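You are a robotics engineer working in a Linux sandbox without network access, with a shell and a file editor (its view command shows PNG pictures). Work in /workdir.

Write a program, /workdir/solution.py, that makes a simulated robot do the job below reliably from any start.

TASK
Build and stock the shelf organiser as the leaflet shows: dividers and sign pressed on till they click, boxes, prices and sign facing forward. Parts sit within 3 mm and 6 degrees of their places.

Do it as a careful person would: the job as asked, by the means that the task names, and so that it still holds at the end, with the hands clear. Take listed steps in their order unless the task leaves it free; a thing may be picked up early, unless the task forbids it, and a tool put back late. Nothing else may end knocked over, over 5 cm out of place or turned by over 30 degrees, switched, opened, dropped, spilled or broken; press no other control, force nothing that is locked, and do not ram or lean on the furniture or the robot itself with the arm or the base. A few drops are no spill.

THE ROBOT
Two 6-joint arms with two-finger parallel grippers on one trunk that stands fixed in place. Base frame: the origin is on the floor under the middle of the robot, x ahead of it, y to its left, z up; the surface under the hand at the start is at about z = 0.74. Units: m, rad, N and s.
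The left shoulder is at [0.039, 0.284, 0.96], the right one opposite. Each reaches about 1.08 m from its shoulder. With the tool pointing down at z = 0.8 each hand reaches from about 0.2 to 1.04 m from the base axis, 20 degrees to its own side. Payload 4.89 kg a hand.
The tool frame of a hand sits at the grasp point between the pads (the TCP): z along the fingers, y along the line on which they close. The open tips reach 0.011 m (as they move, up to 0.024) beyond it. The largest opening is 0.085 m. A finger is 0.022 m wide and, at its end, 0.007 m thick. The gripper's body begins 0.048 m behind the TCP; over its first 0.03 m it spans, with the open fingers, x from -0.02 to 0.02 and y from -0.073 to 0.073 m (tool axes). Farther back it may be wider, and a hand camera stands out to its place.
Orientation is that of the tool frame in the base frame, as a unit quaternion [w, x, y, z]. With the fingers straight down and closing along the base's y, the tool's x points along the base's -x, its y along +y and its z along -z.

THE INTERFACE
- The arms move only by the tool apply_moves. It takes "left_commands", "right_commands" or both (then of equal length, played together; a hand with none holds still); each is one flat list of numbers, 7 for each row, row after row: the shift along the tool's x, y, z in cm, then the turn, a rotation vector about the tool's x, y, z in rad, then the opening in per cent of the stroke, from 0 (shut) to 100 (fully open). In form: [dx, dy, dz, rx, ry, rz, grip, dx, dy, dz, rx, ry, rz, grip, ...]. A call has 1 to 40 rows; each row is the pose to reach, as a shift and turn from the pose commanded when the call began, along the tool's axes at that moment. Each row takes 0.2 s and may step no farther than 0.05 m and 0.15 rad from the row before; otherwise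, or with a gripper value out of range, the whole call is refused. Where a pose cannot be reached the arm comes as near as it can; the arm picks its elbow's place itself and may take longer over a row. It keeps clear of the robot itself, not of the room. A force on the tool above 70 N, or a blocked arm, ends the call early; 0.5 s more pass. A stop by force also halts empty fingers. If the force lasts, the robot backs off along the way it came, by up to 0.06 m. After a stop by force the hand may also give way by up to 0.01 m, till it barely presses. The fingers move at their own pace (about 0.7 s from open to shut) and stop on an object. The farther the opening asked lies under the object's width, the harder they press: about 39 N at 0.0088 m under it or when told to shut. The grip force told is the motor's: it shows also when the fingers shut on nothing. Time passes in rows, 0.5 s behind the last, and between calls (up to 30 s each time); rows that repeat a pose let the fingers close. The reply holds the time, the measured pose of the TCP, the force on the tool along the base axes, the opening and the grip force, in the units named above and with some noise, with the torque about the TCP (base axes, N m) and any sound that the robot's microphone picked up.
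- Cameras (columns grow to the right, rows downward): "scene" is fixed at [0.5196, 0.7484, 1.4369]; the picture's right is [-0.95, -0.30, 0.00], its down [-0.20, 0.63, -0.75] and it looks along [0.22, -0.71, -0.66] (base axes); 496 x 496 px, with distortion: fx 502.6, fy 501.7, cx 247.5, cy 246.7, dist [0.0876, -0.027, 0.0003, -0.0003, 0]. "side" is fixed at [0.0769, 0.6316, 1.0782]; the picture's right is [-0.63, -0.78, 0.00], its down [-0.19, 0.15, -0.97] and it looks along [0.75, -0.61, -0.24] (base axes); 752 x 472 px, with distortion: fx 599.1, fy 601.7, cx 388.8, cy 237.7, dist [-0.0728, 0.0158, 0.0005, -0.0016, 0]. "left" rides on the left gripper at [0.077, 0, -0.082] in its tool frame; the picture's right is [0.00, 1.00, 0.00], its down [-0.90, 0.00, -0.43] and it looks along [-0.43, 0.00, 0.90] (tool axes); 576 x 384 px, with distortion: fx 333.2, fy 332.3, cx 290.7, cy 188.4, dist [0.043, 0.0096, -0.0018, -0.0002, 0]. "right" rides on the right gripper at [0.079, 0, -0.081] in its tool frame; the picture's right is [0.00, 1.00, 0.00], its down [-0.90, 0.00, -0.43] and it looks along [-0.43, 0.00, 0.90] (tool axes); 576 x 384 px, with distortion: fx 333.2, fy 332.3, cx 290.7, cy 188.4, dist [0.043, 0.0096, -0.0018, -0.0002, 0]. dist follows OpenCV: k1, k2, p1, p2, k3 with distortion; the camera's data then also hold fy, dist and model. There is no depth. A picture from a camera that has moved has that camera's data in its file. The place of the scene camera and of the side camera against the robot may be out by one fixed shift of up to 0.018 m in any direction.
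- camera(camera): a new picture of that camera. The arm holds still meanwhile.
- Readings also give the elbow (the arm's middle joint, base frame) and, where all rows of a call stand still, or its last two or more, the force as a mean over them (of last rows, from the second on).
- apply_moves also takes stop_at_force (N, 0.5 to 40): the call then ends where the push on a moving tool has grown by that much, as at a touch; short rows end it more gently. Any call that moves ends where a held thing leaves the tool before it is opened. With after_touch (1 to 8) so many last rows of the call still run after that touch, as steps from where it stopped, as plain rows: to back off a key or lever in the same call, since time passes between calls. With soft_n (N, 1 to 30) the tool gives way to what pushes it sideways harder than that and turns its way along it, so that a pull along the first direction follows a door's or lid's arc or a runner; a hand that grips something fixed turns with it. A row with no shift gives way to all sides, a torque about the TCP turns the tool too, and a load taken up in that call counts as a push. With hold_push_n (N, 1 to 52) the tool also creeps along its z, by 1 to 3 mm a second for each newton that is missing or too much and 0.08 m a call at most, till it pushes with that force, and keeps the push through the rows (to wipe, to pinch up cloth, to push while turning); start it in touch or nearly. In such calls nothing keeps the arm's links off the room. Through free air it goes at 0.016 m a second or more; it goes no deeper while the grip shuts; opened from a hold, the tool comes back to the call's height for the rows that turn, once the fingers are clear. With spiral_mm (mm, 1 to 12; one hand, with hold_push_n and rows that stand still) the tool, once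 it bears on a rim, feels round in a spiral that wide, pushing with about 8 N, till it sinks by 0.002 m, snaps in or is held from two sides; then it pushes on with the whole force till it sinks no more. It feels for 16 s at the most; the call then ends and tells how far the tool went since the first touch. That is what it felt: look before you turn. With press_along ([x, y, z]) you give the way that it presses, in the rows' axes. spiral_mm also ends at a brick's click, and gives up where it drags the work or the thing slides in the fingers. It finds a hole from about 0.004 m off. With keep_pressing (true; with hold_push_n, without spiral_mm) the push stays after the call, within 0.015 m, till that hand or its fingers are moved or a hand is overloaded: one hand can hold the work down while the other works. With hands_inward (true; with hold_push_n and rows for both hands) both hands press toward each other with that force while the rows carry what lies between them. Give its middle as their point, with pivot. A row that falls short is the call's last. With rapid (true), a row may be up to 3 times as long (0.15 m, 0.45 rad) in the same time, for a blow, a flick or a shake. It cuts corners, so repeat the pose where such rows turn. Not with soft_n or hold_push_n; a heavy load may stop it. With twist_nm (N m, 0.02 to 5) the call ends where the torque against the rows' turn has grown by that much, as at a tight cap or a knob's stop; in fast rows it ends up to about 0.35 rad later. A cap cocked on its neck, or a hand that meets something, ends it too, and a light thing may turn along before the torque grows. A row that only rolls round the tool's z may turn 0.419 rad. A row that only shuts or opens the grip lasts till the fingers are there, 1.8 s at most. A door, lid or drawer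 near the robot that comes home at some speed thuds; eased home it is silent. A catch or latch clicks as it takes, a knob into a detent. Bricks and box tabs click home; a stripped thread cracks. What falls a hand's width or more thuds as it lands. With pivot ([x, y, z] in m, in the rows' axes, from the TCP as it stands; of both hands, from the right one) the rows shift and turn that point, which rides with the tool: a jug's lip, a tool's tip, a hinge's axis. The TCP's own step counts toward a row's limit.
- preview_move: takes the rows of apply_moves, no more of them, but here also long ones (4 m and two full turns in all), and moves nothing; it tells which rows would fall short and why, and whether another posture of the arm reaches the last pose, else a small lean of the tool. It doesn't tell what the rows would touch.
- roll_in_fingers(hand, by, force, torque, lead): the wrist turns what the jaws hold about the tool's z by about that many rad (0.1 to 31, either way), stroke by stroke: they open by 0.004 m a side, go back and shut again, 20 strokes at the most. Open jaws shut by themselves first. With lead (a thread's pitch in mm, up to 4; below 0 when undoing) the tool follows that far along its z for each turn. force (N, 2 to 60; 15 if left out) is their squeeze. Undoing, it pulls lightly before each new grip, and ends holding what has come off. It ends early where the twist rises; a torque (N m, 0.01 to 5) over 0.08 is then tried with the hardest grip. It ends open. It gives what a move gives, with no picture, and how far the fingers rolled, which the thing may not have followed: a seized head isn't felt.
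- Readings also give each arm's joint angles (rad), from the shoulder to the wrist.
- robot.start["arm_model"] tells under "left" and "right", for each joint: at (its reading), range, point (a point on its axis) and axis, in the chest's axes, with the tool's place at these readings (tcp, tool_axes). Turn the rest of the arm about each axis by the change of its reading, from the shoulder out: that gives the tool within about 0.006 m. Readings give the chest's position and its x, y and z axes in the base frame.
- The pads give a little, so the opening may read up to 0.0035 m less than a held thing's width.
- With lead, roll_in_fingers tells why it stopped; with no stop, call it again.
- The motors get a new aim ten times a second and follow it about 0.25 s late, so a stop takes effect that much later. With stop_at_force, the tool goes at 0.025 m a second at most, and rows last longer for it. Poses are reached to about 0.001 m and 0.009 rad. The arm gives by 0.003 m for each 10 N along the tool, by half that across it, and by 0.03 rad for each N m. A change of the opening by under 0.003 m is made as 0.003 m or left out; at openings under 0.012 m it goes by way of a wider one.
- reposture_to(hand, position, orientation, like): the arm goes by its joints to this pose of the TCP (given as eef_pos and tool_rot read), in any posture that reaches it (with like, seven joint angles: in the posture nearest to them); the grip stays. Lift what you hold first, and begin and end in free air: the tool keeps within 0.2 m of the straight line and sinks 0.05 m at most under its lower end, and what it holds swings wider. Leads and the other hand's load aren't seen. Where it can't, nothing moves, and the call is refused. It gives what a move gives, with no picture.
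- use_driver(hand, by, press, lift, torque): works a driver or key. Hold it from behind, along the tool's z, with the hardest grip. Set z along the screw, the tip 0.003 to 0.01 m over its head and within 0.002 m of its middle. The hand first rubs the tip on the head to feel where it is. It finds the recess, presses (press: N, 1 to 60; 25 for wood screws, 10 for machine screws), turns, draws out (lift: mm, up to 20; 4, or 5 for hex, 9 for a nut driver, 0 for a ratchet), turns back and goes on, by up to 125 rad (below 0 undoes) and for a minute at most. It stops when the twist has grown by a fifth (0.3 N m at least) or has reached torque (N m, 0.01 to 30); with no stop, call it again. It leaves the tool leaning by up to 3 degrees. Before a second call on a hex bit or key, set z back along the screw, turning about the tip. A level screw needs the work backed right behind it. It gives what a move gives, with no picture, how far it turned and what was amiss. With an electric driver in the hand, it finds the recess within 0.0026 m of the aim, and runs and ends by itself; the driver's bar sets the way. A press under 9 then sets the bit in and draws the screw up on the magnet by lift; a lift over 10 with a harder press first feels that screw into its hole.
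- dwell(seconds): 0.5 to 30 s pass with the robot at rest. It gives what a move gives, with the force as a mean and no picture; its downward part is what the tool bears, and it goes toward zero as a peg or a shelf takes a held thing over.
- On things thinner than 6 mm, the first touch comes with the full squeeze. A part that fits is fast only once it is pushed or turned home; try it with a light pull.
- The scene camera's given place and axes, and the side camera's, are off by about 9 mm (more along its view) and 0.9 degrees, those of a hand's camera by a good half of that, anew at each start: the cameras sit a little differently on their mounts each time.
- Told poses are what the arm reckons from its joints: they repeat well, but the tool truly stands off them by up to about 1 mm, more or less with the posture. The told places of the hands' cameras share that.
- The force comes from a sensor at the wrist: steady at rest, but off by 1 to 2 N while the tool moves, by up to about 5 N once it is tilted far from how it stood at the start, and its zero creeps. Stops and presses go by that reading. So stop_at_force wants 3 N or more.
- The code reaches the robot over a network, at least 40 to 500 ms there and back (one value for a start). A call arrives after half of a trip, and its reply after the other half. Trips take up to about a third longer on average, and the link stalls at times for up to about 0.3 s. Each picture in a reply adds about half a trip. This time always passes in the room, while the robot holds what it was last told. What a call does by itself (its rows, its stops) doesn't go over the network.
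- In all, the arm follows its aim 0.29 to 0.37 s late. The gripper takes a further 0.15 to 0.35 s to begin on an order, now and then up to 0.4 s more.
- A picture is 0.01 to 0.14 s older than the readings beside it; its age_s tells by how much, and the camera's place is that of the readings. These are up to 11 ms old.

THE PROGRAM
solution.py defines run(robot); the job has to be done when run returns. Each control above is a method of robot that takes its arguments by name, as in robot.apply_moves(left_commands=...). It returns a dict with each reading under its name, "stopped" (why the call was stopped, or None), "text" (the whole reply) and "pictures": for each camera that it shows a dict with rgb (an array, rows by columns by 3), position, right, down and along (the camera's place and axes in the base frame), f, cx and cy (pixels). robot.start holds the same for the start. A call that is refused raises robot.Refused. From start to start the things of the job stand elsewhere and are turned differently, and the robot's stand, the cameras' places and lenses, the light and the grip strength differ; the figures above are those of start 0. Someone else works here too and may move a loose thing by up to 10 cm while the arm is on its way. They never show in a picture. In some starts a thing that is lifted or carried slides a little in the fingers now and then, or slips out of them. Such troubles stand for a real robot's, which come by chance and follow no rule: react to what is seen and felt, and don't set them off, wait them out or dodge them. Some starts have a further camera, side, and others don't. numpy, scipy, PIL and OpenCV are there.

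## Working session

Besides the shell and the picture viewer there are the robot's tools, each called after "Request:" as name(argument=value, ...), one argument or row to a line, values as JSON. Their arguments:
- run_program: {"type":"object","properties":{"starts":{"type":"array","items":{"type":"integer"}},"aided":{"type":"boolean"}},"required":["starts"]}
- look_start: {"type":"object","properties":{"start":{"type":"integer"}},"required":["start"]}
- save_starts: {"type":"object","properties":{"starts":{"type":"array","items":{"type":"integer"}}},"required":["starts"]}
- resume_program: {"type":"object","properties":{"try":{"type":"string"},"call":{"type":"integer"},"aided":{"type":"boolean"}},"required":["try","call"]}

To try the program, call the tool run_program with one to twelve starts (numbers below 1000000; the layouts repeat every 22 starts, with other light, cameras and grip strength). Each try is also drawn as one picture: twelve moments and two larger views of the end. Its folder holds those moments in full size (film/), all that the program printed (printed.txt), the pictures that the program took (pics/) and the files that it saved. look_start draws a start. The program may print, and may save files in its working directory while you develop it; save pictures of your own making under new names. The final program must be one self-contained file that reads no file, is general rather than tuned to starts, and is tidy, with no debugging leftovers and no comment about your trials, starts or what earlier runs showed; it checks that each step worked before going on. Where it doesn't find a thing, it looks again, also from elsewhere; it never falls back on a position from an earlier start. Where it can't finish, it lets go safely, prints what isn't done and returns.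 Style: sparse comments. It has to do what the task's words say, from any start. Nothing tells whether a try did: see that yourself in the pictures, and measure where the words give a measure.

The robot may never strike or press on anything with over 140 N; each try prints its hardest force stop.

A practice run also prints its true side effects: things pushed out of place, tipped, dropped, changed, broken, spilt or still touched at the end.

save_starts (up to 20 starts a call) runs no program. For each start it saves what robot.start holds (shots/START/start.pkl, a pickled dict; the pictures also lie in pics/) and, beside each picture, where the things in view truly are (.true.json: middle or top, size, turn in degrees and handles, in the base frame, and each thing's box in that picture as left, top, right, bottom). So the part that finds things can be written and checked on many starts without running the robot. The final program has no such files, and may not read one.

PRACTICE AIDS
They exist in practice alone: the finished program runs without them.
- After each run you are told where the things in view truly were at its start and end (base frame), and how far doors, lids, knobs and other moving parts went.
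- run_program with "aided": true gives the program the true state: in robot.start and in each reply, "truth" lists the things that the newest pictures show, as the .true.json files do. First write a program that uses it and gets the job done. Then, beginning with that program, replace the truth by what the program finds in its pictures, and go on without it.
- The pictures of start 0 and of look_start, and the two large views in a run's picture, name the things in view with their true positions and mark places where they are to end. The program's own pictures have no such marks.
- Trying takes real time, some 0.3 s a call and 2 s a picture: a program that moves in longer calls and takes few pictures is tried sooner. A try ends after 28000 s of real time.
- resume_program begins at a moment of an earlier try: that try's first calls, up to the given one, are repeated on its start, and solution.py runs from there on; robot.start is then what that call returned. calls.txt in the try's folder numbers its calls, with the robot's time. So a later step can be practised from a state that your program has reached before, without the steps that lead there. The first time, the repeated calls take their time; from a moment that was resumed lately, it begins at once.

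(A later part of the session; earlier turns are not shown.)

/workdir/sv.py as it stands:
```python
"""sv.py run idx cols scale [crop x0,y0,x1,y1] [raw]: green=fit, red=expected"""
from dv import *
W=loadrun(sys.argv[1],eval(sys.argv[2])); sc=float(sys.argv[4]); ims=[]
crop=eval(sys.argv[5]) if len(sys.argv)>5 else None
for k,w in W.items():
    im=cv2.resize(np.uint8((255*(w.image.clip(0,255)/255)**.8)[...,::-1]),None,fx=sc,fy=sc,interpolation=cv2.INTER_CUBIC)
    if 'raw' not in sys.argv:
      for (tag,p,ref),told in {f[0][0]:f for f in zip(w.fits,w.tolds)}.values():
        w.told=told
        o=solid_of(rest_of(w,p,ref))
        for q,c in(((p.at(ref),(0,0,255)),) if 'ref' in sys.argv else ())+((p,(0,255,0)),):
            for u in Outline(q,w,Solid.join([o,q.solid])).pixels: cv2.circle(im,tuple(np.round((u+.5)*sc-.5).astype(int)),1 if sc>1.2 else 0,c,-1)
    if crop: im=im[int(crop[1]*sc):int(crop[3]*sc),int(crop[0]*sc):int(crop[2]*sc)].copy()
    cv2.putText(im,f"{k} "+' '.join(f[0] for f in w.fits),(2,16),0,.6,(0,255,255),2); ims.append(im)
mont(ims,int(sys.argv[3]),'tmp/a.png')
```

```bash
cd /workdir; python3 lg.py '015_*' 140 | grep -v '??\|slipped out'
```

```text
## runs/015_start18
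s6 [431] INJECTED drop of back stop at [ 0.859 -0.051  0.869]
s6 [441 956s] found v1 v2 v3 back stop [0.842 0.038 0.825] [-0.37  0.38  0.85] 0.78
s6 [448 977s] found v1 v2 v3 v4 v5 v6 back stop [0.843 0.038 0.824] [-0.38  0.38  0.84] 0.75
s7 [478] INJECTED drop of front stop at [0.722 0.332 0.807]
s7 [487 1051s] found v13 v14 v15 front stop [0.707 0.376 0.776] [-0.    0.08  1.  ] 0.72
s7 [494 1071s] found v13 v14 v15 v16 v17 v18 front stop [0.707 0.376 0.776] [0.   0.09 1.  ] 0.66
s7 [503 1099s] found v13 v14 v15 v16 v17 v18 v19 v20 v21 front stop [0.707 0.376 0.776] [-0.    0.09  1.  ] 0.59
s7 [521 1145s] lower None [ 0.5  0.5 26. ]
s7 [532 1165s] lower None [ 0.5  0.2 27.9]
s7 [533 1177s] spiral None [ 0.3  3.3 12.6]
s7 [544 1198s] lower None [ 1.4  0.  27.7]
s7 [545]   !! None stopped in row 6 (left hand): it sank and bears again, or is held from two sides; the commanded pose is now th
s7 [545 1206s] spiral stopped in row 6 (left hand): it sank and bears again, or is held from two sides; the commanded pose is now the measured 
s8 [558] INJECTED drop of front stop at [0.705 0.295 0.821]
s8 [567 1251s] found v32 v33 v34 front stop [0.664 0.368 0.779] [0. 0. 1.] 0.68
s8 [574 1269s] found v32 v33 v34 v35 v36 v37 front stop [0.663 0.368 0.776] [0.   0.09 1.  ] 0.84
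s9 [606] INJECTED drop of front stop at [0.766 0.335 0.805]
s9 [615 1356s] found v44 v45 v46 front stop [0.749 0.384 0.775] [0. 0. 1.] 0.87
s10 [647] INJECTED drop of pink price clip at [0.731 0.045 0.865]
s10 [657 1453s] found v53 v54 v55 pink price clip [ 0.691 -0.032  0.766] [ 1.  0. -0.] 0.79
s10 [665 1481s] found v56 v57 v58 teal price clip [0.681 0.027 0.747] [-0. -1. -0.] 0.79
s11 [716] INJECTED drop of teal price clip at [ 0.624 -0.007  0.767]
s11 [727 1622s] found v68 v69 v70 teal price clip [0.646 0.001 0.747] [-0.  1. -0.] 0.86
s12 [778] INJECTED drop of orange price clip at [ 0.769 -0.105  0.833]
s12 [788 1762s] found v80 v81 v82 orange price clip [ 0.777 -0.132  0.747] [-0.  1.  0.] 0.90
s13 [851] INJECTED drop of pink box at [ 0.851 -0.242  0.845]
s13 [859 1907s] found v95 v96 v97 pink box [ 0.826 -0.325  0.8  ] [-0. -0.  1.] 0.85
s14 [893]   !! thud 
s14 [893] INJECTED drop of teal box at [0.823 0.033 0.882]
s14 [902 2003s] found v104 v105 v106 teal box [0.812 0.034 0.813] [0. 0. 1.] 0.81
s15 [939] INJECTED drop of orange box at [ 0.818 -0.05   0.87 ]
s15 [947 2104s] found v114 v115 v116 orange box [ 0.786 -0.029  0.838] [0.01 0.96 0.3 ] 0.89
s16 [995]   !! thud 
s16 [995] INJECTED drop of pink box at [ 0.809 -0.424  0.878]
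s16 [1002 2211s] found v126 v127 v128 pink box [ 0.781 -0.492  0.8  ] [-0. -0.  1.] 0.79
s17 [1039] INJECTED drop of teal box at [ 0.871 -0.332  0.805]
s17 [1047 2304s] found v136 v137 v138 teal box [ 0.875 -0.393  0.8  ] [-0.  0.  1.] 0.92
s18 [1085]   !! thud 
s18 [1085] INJECTED drop of orange box at [ 0.767 -0.064  0.903]
s18 [1093 2408s] found v146 v147 v148 orange box [ 0.754 -0.181  0.767] [1. 0. 0.] 0.77
s18 [1100 2436s] found v146 v147 v148 v149 v150 v151 orange box [ 0.754 -0.181  0.767] [ 1. -0.  0.] 0.73
s19 [1149] INJECTED drop of sign at [ 0.808 -0.229  0.783]
s19 [1158 2572s] found v161 v162 v163 sign [ 0.884 -0.242  0.83 ] [0. 0. 1.] 0.88
s19 [1170 2602s] hold v166 [-3.9  0.9 -2.4][-0.  -0.2  0. ] 0.67 
s19 the pink box is not in its place; trying again
s19 The organiser is built and stocked.
s19 cpu 164 calls 1235 views 181 t 2755.8
   err rms true [1.  0.7 0.1] seen-true [0.7 0.5 0.6] ['s13 pink box seen[-1.2 -0.8 -1.2] true[-2.1 -0.4  0. ]', 's19 pink box seen[-1.3  0.9 -0.7] true[-2.2  1.6  0. ]', 's19 pink box seen[-0.7  0.7 -0.6] true[-1.4  1.2 -0. ]']
```

```bash
cd /workdir && awk '/=== step 7/,/=== step 8/' runs/015_start18/log.txt | grep -v audit | cut -c1-150 | sed -n 8,40p; python3 sv.py 015_start18 '[22,24,26,28]' 2 1.2 '(60,20,520,364)' ref
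```

```text
[487 1051s] found v13 v14 v15 front stop [0.707 0.376 0.776] [-0.    0.08  1.  ] 0.72
[494 1071s] found v13 v14 v15 v16 v17 v18 front stop [0.707 0.376 0.776] [0.   0.09 1.  ] 0.66
[503 1099s] found v13 v14 v15 v16 v17 v18 v19 v20 v21 front stop [0.707 0.376 0.776] [-0.    0.09  1.  ] 0.59
[503 1099s] leg front stop [0.707 0.376 0.776] [('l', 'y5', [-0.0, -0.0, 1.0], [0.75, 0.12], 0.02)]
[506 1112s] seen v22 [-0.2  0.2 -0. ][-0.1 -0.   0.3] 0.69 
[509 1117s] grip 0.0048 0.005
[516 1138s] base v23 [-0.2 -0.6  0.2] 0.86 0.07 
[516 1138s] base v24 [-0.2  0.9 -0.1] 0.84 0.25 
[516 1138s] hold v23 v24 [0.7 0.4 0.1][ 0.1 -0.   0.1] 0.62 
[521 1145s] lower None [ 0.5  0.5 26. ]
[527 1158s] base v25 [0.1 0.1 0. ] 0.81 0.07 
[527 1158s] base v26 [ 0.1  1.2 -0.3] 0.85 0.22 
[527 1158s] hold v25 v26 [ 2.   0.1 -0.1][0. 0. 0.] 0.71 
[532 1165s] lower None [ 0.5  0.2 27.9]
[533 1177s] spiral None [ 0.3  3.3 12.6]
[539 1191s] base v27 [-0.2 -0.1 -0. ] 0.87 0.07 
[539 1191s] base v28 [ 0.6  0.6 -0.1] 0.85 0.26 
[539 1191s] hold v27 v28 [ 0.1 -0.1  0.3][-0.  0.  0.] 0.63 
[544 1198s] lower None [ 1.4  0.  27.7]
[545]   !! None stopped in row 6 (left hand): it sank and bears again, or is held from two sides; the commanded pose is now th
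[545 1206s] spiral stopped in row 6 (left hand): it sank and bears again, or is held from two sides; the commanded pose is now the measured one [  0.4
[549 1209s] base v29 [-0.2  0.2  0.2] 0.85 0.05 
[549 1209s] base v30 [ 0.7  0.6 -0.2] 0.87 0.23 
[549 1209s] done v29 v30 [-1.4  0.   0.4][-0.   0.  -0.4] 0.68 front stop TRUE [-1.   0.8 -0. ] yaw -180.0 tilt 0
=== step 8 call 549
```

View /workdir/tmp/a.png

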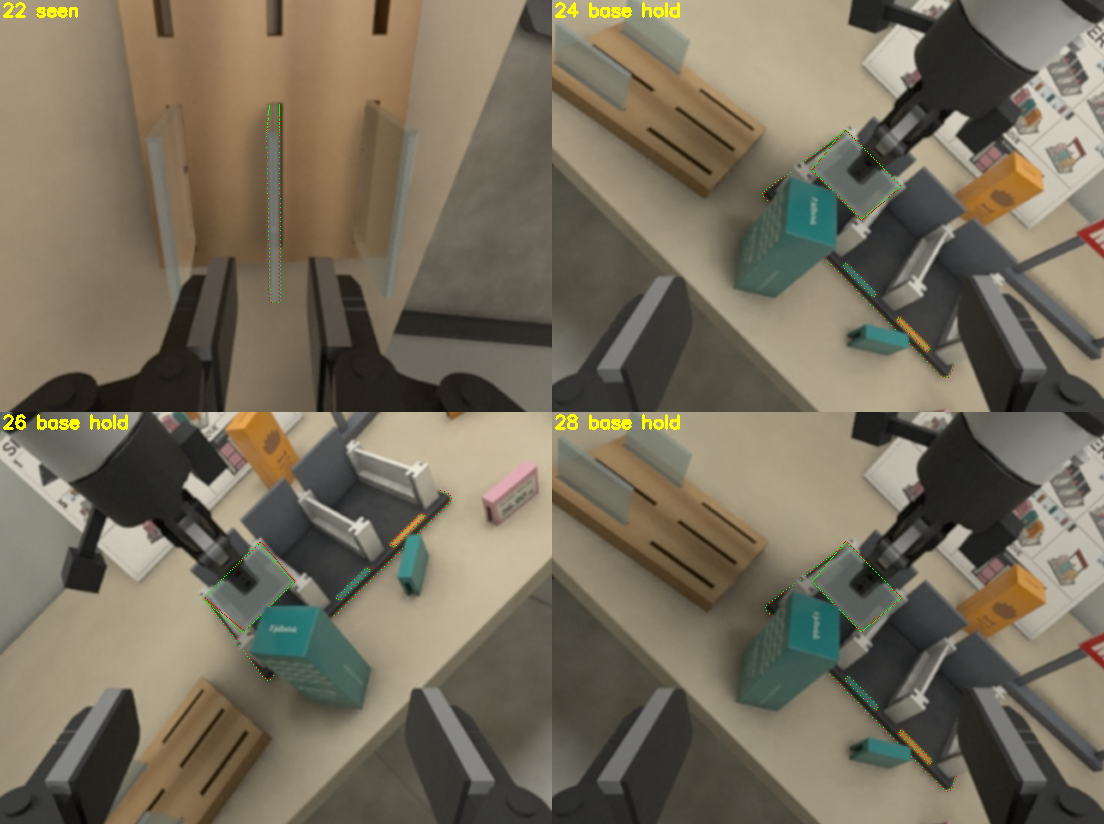

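```bash
cd /workdir; ls; wc -l src/*.py; cat build.py
```

```text
build.py
cal.py
cal2.py
cal3.py
cal4.py
cal5.py
col.py
crop.py
dv.py
ed.py
fg.py
fg2.py
fg3.py
geo.py
lay.py
lg.py
lib0.py
m1.py
m2.py
m3.py
m4.py
meas.py
mont.py
pics
runs
shots
showv.py
solution.py
src
src_011
src_013
st.py
start0
sv.py
t1.py
t10.py
t11.py
t12.py
t13.py
t2.py
t3.py
t4.py
t5.py
t6.py
t7.py
t8.py
t9.py
t_kin.py
tmp
topv.py
   237 src/a_core.py
   210 src/b_shapes.py
   527 src/c_vision.py
   267 src/d_plan.py
   314 src/e_scene.py
   465 src/f_job.py
   124 src/z_dev.py
  2144 total
"""python3 build.py [final] [stop=N] [resume=runs/X/stateN.pkl] [extra=file]"""
import sys,glob,base64,zlib,pickle,re
opt=dict(a.split('=') if '=' in a else (a,1) for a in sys.argv[1:])
s=''.join(open(f).read() for f in sorted(glob.glob('src/[a-y]_*.py')))
if 'final' in opt:
    s=re.sub(r'(?m)^ *note\(.*\n','',s)
else:
    s+=open('src/z_dev.py').read()
    if 'stop' in opt: s+=f"STOP_AT={opt['stop']}\n"
    if 'drops' in opt: s+=f"DROPS={opt['drops']}\n"
    if 'resume' in opt:
        b=open(opt['resume'],'rb').read(); s+=f"RESUME={base64.b64encode(zlib.compress(b))!r}\n"; print('call',pickle.loads(b)['calls'])
    if 'extra' in opt: s+=open(opt['extra']).read()
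compile(s,'solution.py','exec'); open('solution.py','w').write(s)
```

```bash
cd /workdir; cat src/a_core.py src/b_shapes.py
```

```text
"""Builds and stocks the shelf organiser with two arms and their hand cameras."""
import copy
import itertools
from collections import namedtuple
from contextlib import suppress
from functools import cached_property

import cv2
import numpy as np
from scipy.spatial.transform import Rotation

MM = 0.001
TABLE = 0.74
X, Y, Z = np.eye(3)
rad = np.radians
norm = np.linalg.norm


class Trouble(Exception):
    """A step did not work."""


class Blocked(Trouble):
    """There is no free way; nothing has moved."""


# ---------------------------------------------------------------- poses

def frame(rotation=np.eye(3), position=(0, 0, 0)):
    pose = np.eye(4)
    pose[:3, :3], pose[:3, 3] = rotation, position
    return pose


def turn(vector):
    return Rotation.from_rotvec(vector).as_matrix()


def spin(axis, degrees):
    return frame(turn(axis * rad(degrees)))


def shift(*vector):
    return frame(position=np.ravel(vector))


def inv(pose):
    return frame(pose[:3, :3].T, -pose[:3, :3].T @ pose[:3, 3])


def apply(pose, points):
    return np.asarray(points) @ pose[:3, :3].T + pose[:3, 3]


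def rotvec(rotation):
    return Rotation.from_matrix(rotation).as_rotvec()


def on_table(x, y, yaw):
    return frame(turn(Z * yaw), (x, y, TABLE))


def apart(a, b):
    return norm(a[:3, 3] - b[:3, 3]), norm(rotvec(a[:3, :3].T @ b[:3, :3]))


def line(a, b, step, turn_step=0.1):
    distance, angle = apart(a, b)
    count = max(1, int(np.ceil(max(distance / step, angle / turn_step))))
    vector = rotvec(a[:3, :3].T @ b[:3, :3])
    return [frame(a[:3, :3] @ turn(vector * f), a[:3, 3] + f * (b[:3, 3] - a[:3, 3]))
            for f in np.arange(1, count + 1) / count]


DOWN = frame(np.diag([-1.0, 1.0, -1.0]))


# ---------------------------------------------------------------- arm

SHOULDER = np.array([0.06, 0.42, 0.96])
UPPER_ARM, FOREARM, SIDESTEP, WRIST, HAND = 0.425, 0.392, 0.134, 0.1, 0.242
MIRROR = np.diag([1.0, -1.0, 1.0, 1.0])
STROKE = 0.085


def mirrored(side, poses):
    return poses if side == "left" else MIRROR @ poses @ MIRROR


def dot(a, b):
    return (a * b).sum(-1)


def inverse_kinematics(side, poses):
    """Heading, shoulder, elbow, wrist pitch, wrist lean and roll for each pose; and the stretch."""
    poses = mirrored(side, np.asarray(poses))
    tool = poses[..., :3, 2]
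    centre = poses[..., :3, 3] - HAND * tool - SHOULDER
    radius = np.maximum(np.hypot(centre[..., 0], centre[..., 1]), 0.14)
    heading = np.arctan2(centre[..., 1], centre[..., 0]) + np.arcsin(SIDESTEP / radius)
    ahead = np.stack([np.cos(heading), np.sin(heading), 0 * heading], -1)
    lean = np.arcsin(np.clip(dot(tool, np.cross(Z, ahead)), -1, 1))
    pitch = np.arctan2(-dot(tool, ahead), -tool[..., 2])
    link = np.cos(pitch)[..., None] * ahead - np.sin(pitch)[..., None] * Z
    out, up = dot(centre - WRIST * link, ahead), centre[..., 2] - WRIST * link[..., 2]
    stretch = np.hypot(out, up)
    elbow = np.arccos(np.clip((stretch ** 2 - UPPER_ARM ** 2 - FOREARM ** 2)
                              / (2 * UPPER_ARM * FOREARM), -1, 1))
    shoulder = np.arctan2(out, up) - np.arctan2(FOREARM * np.sin(elbow),
                                                UPPER_ARM + FOREARM * np.cos(elbow))
    roll = np.arctan2(dot(np.cross(link, poses[..., :3, 0]), tool), -dot(link, poses[..., :3, 0]))
    return np.stack([heading, shoulder, elbow, pitch, lean, roll], -1), stretch


def forward_kinematics(side, joints):
    """Tool poses, and the elbow's and the wrist's centres."""
    heading, shoulder, elbow, pitch, lean, roll = np.moveaxis(joints[..., None], -2, 0)
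    ahead = np.cos(heading) * X + np.sin(heading) * Y
    across = np.cross(Z, ahead)
    knee = SHOULDER + UPPER_ARM * (np.sin(shoulder) * ahead + np.cos(shoulder) * Z)
    wrist = knee + FOREARM * (np.sin(shoulder + elbow) * ahead + np.cos(shoulder + elbow) * Z)
    link = np.cos(pitch) * ahead - np.sin(pitch) * Z
    tool = -np.cos(lean) * (np.sin(pitch) * ahead + np.cos(pitch) * Z) + np.sin(lean) * across
    first = -np.cos(roll) * link + np.sin(roll) * np.cross(tool, link)
    bend = wrist - SIDESTEP * across
    poses = np.zeros(joints.shape[:-1] + (4, 4))
    poses[..., :3, :] = np.stack([first, np.cross(tool, first), tool,
                                  bend + WRIST * link + HAND * tool], -1)
    poses[..., 3, 3] = 1
    centres = np.stack([knee, wrist, bend, bend + WRIST * link], -2)
    return mirrored(side, poses), centres * (1, 1 if side == "left" else -1, 1)


def reachable(joints, stretch, limit=0.812):
    return ((stretch < limit) & (stretch > 0.25) & (abs(joints[..., 5]) < 2.95)
            & (abs(joints[..., 4]) < 1.15) & (joints[..., 3] < 1.15) & (joints[..., 3] > -1.5))


def fingertip(gap):
    """How far the fingertips reach beyond the TCP."""
    return 0.0245 - 0.0135 * (max(gap, 0.0) / STROKE) ** 2.5


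class Arm:
    def __init__(self, robot, side):
        self.robot, self.side = robot, side
        self.opening = STROKE
        self.held = self.hold = self.grasp = self.source = None
        self.mount, self.tint = np.eye(4), None
        self.heard = ""
        self.read(robot.start)
        self.aim = self.pose

    def read(self, reply):
        w, x, y, z = reply[self.side + "_tool_rot"]
        self.pose = frame(Rotation.from_quat([x, y, z, w]).as_matrix(), reply[self.side + "_eef_pos"])
        self.gap = reply[self.side + "_finger_gap"]
        self.heard += reply.get("heard") or ""

    def feel(self, stopped=None):
        """Keeps track of the held part."""
        if self.held:
            self.held.pose = self.pose @ self.hold
            if "left the tool" in (stopped or "") or self.gap < self.grasp.width - 3 * MM:
                part, self.held = self.held, None
                part.forget()
                raise Trouble(f"the {part} slipped out of the fingers")

    @property
    def joints(self):
        return inverse_kinematics(self.side, self.aim)[0]

    def play(self, poses, rest=0, **options):
        """Runs through the poses; tells why the arm stopped early, if it did."""
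        poses = list(poses) + [poses[-1]] * rest
        while poses:
            rows, origin = [], inv(self.aim)
            while poses and len(rows) < 40:
                step = origin @ poses[0]
                vector = rotvec(step[:3, :3])
                if rows and norm(vector) > 2.7:
                    break
                rows.append([*(100 * step[:3, 3]), *vector, 100 * self.opening / STROKE])
                last = poses.pop(0)
            commands = {self.side + "_commands": np.round(rows, 5).ravel().tolist()}
            reply = self.robot.apply_moves(**commands, **options)
            self.read(reply)
            stopped = reply["stopped"]
            distance, angle = apart(self.pose, last)
            adrift = stopped or "hold_push_n" in options or distance > 0.008 or angle > 0.06
            self.aim = self.pose if adrift else last
            self.feel(stopped)
            if stopped:
                return stopped
        return None

    def slide(self, goal, step=0.02, rest=0, **options):
        return self.play(line(self.aim, goal, step), rest, **options)

    def grip(self, opening):
        self.opening = float(np.clip(opening, 0, STROKE))
        self.play([self.aim], rest=1)

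    def settle(self, goal):
        """Takes out what is left between the measured pose and the goal."""
        for _ in range(3):
            distance, angle = apart(self.pose, goal)
            if distance < 0.3 * MM and angle < 0.003:
                break
            self.slide(goal @ inv(self.pose) @ self.aim, step=0.01, rest=1)

    def press(self, force, rows=6, **options):
        """Pushes straight down with the force."""
        return self.play([self.aim] * rows, hold_push_n=force, press_along=(-self.aim[2, :3]).tolist(), **options)

    def follow(self, waypoints, rest=2):
        """Moves through joint waypoints, slowing down at each."""
        rows = []
        for start, end in zip(waypoints, waypoints[1:]):
            poses = forward_kinematics(self.side, np.linspace(start, end, 80))[0]
            turns = Rotation.from_matrix(poses[:-1, :3, :3].transpose(0, 2, 1) @ poses[1:, :3, :3])
            pace = np.maximum(norm(np.diff(poses[:, :3, 3], axis=0), axis=1) / 0.042, turns.magnitude() / 0.135)
            elapsed = np.r_[0, np.cumsum(pace + 1e-9)]
            weights = np.r_[0.4, np.ones(int(np.ceil(elapsed[-1]))), 0.3]
            shares = np.interp(np.cumsum(weights) / weights.sum() * elapsed[-1], elapsed, np.linspace(0, 1, 80))
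            rows += list(forward_kinematics(self.side, start + shares[:, None] * (end - start))[0])
        return self.play(rows, rest)


CAMERA = frame(np.array([[0, 1, 0], [-0.9026, 0, -0.4305], [-0.4305, 0, 0.9026]]).T, (0.078, 0, -0.0815))
CAMERA[:3, :3] = Rotation.from_matrix(CAMERA[:3, :3]).as_matrix()


def looking_at(target, azimuth, elevation, distance, roll=0):
    """The tool pose whose camera looks at the target; angles in degrees."""
    camera = spin(Z, azimuth) @ spin(Y, elevation - 90) @ frame(np.array([Y, X, -Z]).T) @ spin(Z, roll)
    return shift(target) @ camera @ shift(0, 0, -distance) @ inv(CAMERA)


# ---------------------------------------------------------------- shapes

TAN, WOOD, ORANGE, PINK, RED, TEAL, WHITE, DARK = (1 << k for k in range(8))
LANES = {PINK: -85, TEAL: 0, ORANGE: 85}
CLEAR = WHITE | DARK
COLOUR_NAMES = {PINK: "pink", TEAL: "teal", ORANGE: "orange"}
CORNERS = np.array(list(itertools.product((-1, 1), repeat=3)))
UPRIGHT, OVERTURNED = np.eye(4), spin(X, 180)
ON_FACE = [spin(X, 90), spin(X, -90)]
ON_SIDE = [spin(Y, 90), spin(Y, -90)]


class Solid(namedtuple("Solid", "centre axes half")):
    """A set of oriented blocks."""

    @staticmethod
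    def of(blocks):
        limits = np.sort(np.reshape(blocks, (-1, 3, 2)) * MM)
        return Solid(limits.mean(2), np.tile(np.eye(3), (len(limits), 1, 1)), np.diff(limits)[..., 0] / 2)

    @staticmethod
    def join(solids):
        return Solid(*(np.concatenate(field) for field in zip(Solid.of([]), *solids)))

    def at(self, pose):
        return Solid(apply(pose, self.centre), pose[:3, :3] @ self.axes, self.half)

    def grown(self, margin):
        return Solid(self.centre, self.axes, self.half + margin)

    def only(self, chosen):
        return Solid(*(field[chosen] for field in self))

    def corners(self):
        return self.centre[:, None] + (CORNERS * self.half[:, None]) @ self.axes.transpose(0, 2, 1)

    def local(self, points):
        return (points - self.centre[:, None]) @ self.axes

    def distance(self, points):
        """From each block to each point."""
        return norm(np.maximum(abs(self.local(points)) - self.half[:, None], 0), axis=2)

    def hides(self, points, eye):
        middle = points.mean(0)
        sight = np.linspace(middle, eye, 12)
        slack = norm(points - middle, axis=1).max() + norm(eye - middle) / 20
        near = self.only(self.distance(sight).min(1) < slack)
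        start, half = near.local(points), near.half[:, None]
        way = near.local(eye[None]) - start + 1e-12
        a, b = (-half - start) / way, (half - start) / way
        enter, leave = np.minimum(a, b).max(2), np.maximum(a, b).min(2)
        return ((enter < leave) & (leave > 0) & (leave < 1)).any(0)


NOTHING = Solid.of([])


def both(x0, x1, *rest):
    return [(x0, x1, *rest), (-x1, -x0, *rest)]


def edge_samples(solid, spacing):
    """Points on the blocks' edges, each with its edge's direction and the corner that it is on."""
    samples = []
    for centre, _, half in zip(*solid):
        for axis in np.flatnonzero(half):
            way, count = np.eye(3)[axis], max(2, round(2 * half[axis] / spacing))
            for corner in np.unique(np.where(half > 0, CORNERS, 1) * (1 - way), axis=0):
                samples += [(centre + (corner + f * way) * half, way, corner)
                            for f in (2 * np.arange(count) + 1) / count - 1]
    return np.reshape(samples, (-1, 3, 3))


def lattice(centre, half, spacing):
    counts = np.maximum(np.round(2 * half / spacing), 1)
    return centre + half * np.array(list(itertools.product(*((2 * np.arange(n) + 1) / n - 1 for n in counts))))


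class Shape:
    """Blocks (x0, x1, y0, y1, z0, z1) in mm, z up from the foot and the front toward -y.

    Marks are (rectangle, colour) that tell the front; colour None is any but the part's own.
    Lines and studs are further rectangles that show. Bevelled edges show only as a silhouette.
    A half turn about one of the axes leaves the shape as it is, but for its marks.
    """

    def __init__(self, name, blocks, rests=(UPRIGHT,), marks=(), lines=(), studs=(), bevelled=False, axes=(Z,)):
        self.name, self.rests = name, rests
        self.solid = Solid.of(blocks)
        self.vertices = self.solid.corners().reshape(-1, 3)
        low, high = self.vertices.min(0), self.vertices.max(0)
        self.centre, self.size = (low + high) / 2, high - low
        self.radius = norm(self.size) / 2
        self.hull = Solid.of(np.c_[low, high] / MM)
        self.flips = [UPRIGHT] + [shift(self.centre) @ spin(axis, 180) @ shift(-self.centre) for axis in axes]
        self.alike = self.flips[:1] if marks else self.flips
        spacing = max(2 * MM, self.radius / 30)
        edges = edge_samples(self.solid, spacing)
        filled = sum((self.solid.distance(edges[:, 0] + 0.3 * MM * corner) == 0).any(0) * 1 for corner in CORNERS)
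        edges = np.r_[edges[filled == 2], edge_samples(Solid.of(list(studs)), spacing)]
        edges[:, 2] *= bevelled
        drawn = edge_samples(Solid.of(list(lines)), spacing) * [[1], [1], [0]]
        self.edges, self.ways, self.rims = np.r_[edges, drawn].transpose(1, 0, 2)
        self.skin = np.concatenate([lattice(centre + sign * half * axis, half * (1 - axis), 2.5 * spacing)
                                    for centre, _, half in zip(*self.solid)
                                    for axis in np.eye(3) for sign in (-1, 1)])
        patches = Solid.of([patch for patch, _ in marks])
        self.marks = [(lattice(centre, half, 3 * MM), np.sign(centre - self.centre) * (half == 0), colour)
                      for centre, half, (_, colour) in zip(patches.centre, patches.half, marks)]

    def resting(self, rest, x, y, yaw, floor=TABLE):
        """The pose that has the part's middle over x, y."""
        middle, lowest = apply(rest, self.centre), min(0, apply(rest, self.vertices)[:, 2].min())
        return shift(x, y, floor) @ frame(turn(Z * yaw)) @ shift(-middle[0], -middle[1], -lowest) @ rest


DIVIDER_X = (-127.5, -42.5, 42.5, 127.5)
DECK = 12
STRIPS = [((x - 24.2, x + 24.2, -88.4, -81.0, DECK, DECK), colour) for colour, x in LANES.items()]
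STUDS = ([(x - 2.3, x + 2.3, y - 5.7, y + 5.7, 20, 20) for x in DIVIDER_X for y in (-50, 14)]
         + both(64.3, 75.7, 69.7, 74.3, 20, 20))
POCKETS = [(x, y) for x in (-52, 52) for y in (-45, 0, 45)]
SLOTS = [shift(x * MM, y * MM, 4 * MM) for x, y in POCKETS]
PRICE = (-22, 22, -7, -7, 7, 29)

BASE = Shape("base", [(-145, 145, -90, 90, 1.7, DECK - 1.2)], marks=STRIPS, lines=[s for s, _ in STRIPS],
             studs=STUDS, bevelled=True)
DIVIDER = Shape("divider", [(-50, 50, -10, 10, 0, 13), (-50, 50, -2, 2, 0, 46), *both(49, 52.8, -10, 10, 0, 48),
                            *both(59.2, 63, -10, 10, 0, 48), *both(50, 62, -5, 5, 0, 48)],
                [UPRIGHT, ON_FACE[0], OVERTURNED])
BACK_STOP = Shape("back stop", [(-36.6, 36.6, -2.2, 2.2, 0.6, 84.4)], ON_FACE[:1], bevelled=True, axes=(Z, X, Y))
FRONT_STOP = Shape("front stop", [(-36.6, 36.6, -2.2, 2.2, 0.6, 63.4)], ON_FACE[:1], bevelled=True, axes=(Z, X, Y))
CLIP = Shape("price clip", [(-26, 26, -7, 7, 26, 36), (-26, 26, -7, -3, 0, 36), (-26, 26, 3, 7, 0, 36)],
             [UPRIGHT, *ON_FACE, OVERTURNED, *ON_SIDE], marks=[(PRICE, None)])
BOX = Shape("box", [(-27, 27, -22, 22, 0, 120)], [UPRIGHT, *ON_FACE, *ON_SIDE, OVERTURNED],
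            marks=[((-16, 16, 22, 22, 11, 25), None)], axes=(Z, X, Y))
SIGN = Shape("sign", [(-100, 100, -14, 14, 0, 16), *both(78.5, 92, -2.7, 2.7, 0, 127), (-100, 100, -2, 2, 126, 180)],
             [UPRIGHT, spin(X, 93.7), spin(X, -93.7)], marks=[((-95, 95, -2, -2, 130, 176), RED)])
RACK = Shape("rack", [(-98.5, 98.5, -62, 62, 0, 20)],
             lines=[(x - 38, x + 38, y - 2.9, y + 2.9, 20, 20) for x, y in POCKETS])
LEAFLET = Shape("leaflet", [(-215, 215, 0, 3, 3, 305)], [spin(X, -30.5)])
FOOTPRINTS = {SIGN: Shape("foot", [(-100, 100, -14, 14, 0, 16)]), LEAFLET: Shape("foot", [(-215, 215, 0, 60, 0, 6)])}
STOPS, CLICKING, MOVABLE = (BACK_STOP, FRONT_STOP), (DIVIDER, SIGN), (DIVIDER, CLIP, BOX, SIGN)


class Step:
    """One step of the leaflet: a part's place on the base, and the point above from which it goes there."""

    def __init__(self, shape, colour, place, rise, yaw=0):
        self.shape, self.colour = shape, colour
        self.place, self.rise = shift(np.array(place) * MM) @ spin(Z, yaw), np.array(rise) * MM


STEPS = ([Step(DIVIDER, WHITE, (x, -18, DECK), (0, 0, 18), 90) for x in DIVIDER_X]
         + [Step(BACK_STOP, DARK, (x, 38, DECK), (0, 0, 58)) for x in LANES.values()]
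         + [Step(FRONT_STOP, CLEAR, (x, -74, DECK), (0, 0, 58)) for x in LANES.values()]
         + [Step(CLIP, colour, (x, -74, 50), (0, 0, 36)) for colour, x in LANES.items()]
         + [Step(BOX, colour, (x, 9.5, DECK), (0, -10, 58)) for colour, x in LANES.items()]
         + [Step(BOX, colour, (x, -40, DECK), (0, -10, 86)) for colour, x in LANES.items()]
         + [Step(SIGN, DARK | RED, (0, 72, DECK), (0, 8, 18))])


class Part:
    """A thing on the table. One that sits on the base or in the rack has that as its carrier, and a place on it."""

    def __init__(self, shape, colour, pose=None):
        self.shape, self.colour, self.pose = shape, colour, pose
        self.carrier = self.place = self.taken_at = None
        self.trail = []
        self.unsure, self.corrections = False, 0

    def forget(self):
        """Marks the part as missing. Its trail is where it has been missed since a hand last moved it."""
        if self.pose is not None:
            self.trail.append(self.pose)
            self.pose = self.carrier = None

    def __str__(self):
        return f"{COLOUR_NAMES.get(self.colour, '')} {self.shape.name}".strip()

    def at(self, pose):
        return Part(self.shape, self.colour, pose)

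    @property
    def middle(self):
        return apply(self.pose, self.shape.centre)

    @property
    def solid(self):
        return self.shape.solid.at(self.pose)


def solid_of(parts):
    return Solid.join(part.solid for part in parts)


def fingers(gap):
    inner, tip = gap / 2 / MM, fingertip(gap) / MM
    blocks = [(-11, 11, inner, inner + 7, tip - 38, tip), (-13.5, 13.5, inner + 1, inner + 14, tip - 40, tip - 7),
              (-19, 19, inner, inner + 34, tip - 60, tip - 38), (-19, 19, 0, max(64, inner + 34), -100, tip - 60)]
    return Solid.of(blocks + [(x0, x1, -y1, -y0, z0, z1) for x0, x1, y0, y1, z0, z1 in blocks])


PAD_EDGES = [(11, 11, 49, 49, -24, 6), (11, 11, 43.95, 43.95, -24, 6), (-11, -11, 42.55, 42.55, -8, 7),
             (-8, 8, 42.55, 42.55, 10.9, 10.9), (11, 11, 44.5, 49, -26.5, -26.5), (11, 11, 43.5, 48.5, 7.3, 7.3)]
OPEN_PADS = Shape("pads", [(0,) * 6], lines=PAD_EDGES + [(x0, x1, -y1, -y0, *z) for x0, x1, y0, y1, *z in PAD_EDGES])
HAND_BODY = Solid.of([(-38, 38, -38, 38, -215, -100), (-57, -30, -20, 20, -128, -90), (30, 112, -25, 25, -130, -78)])
```

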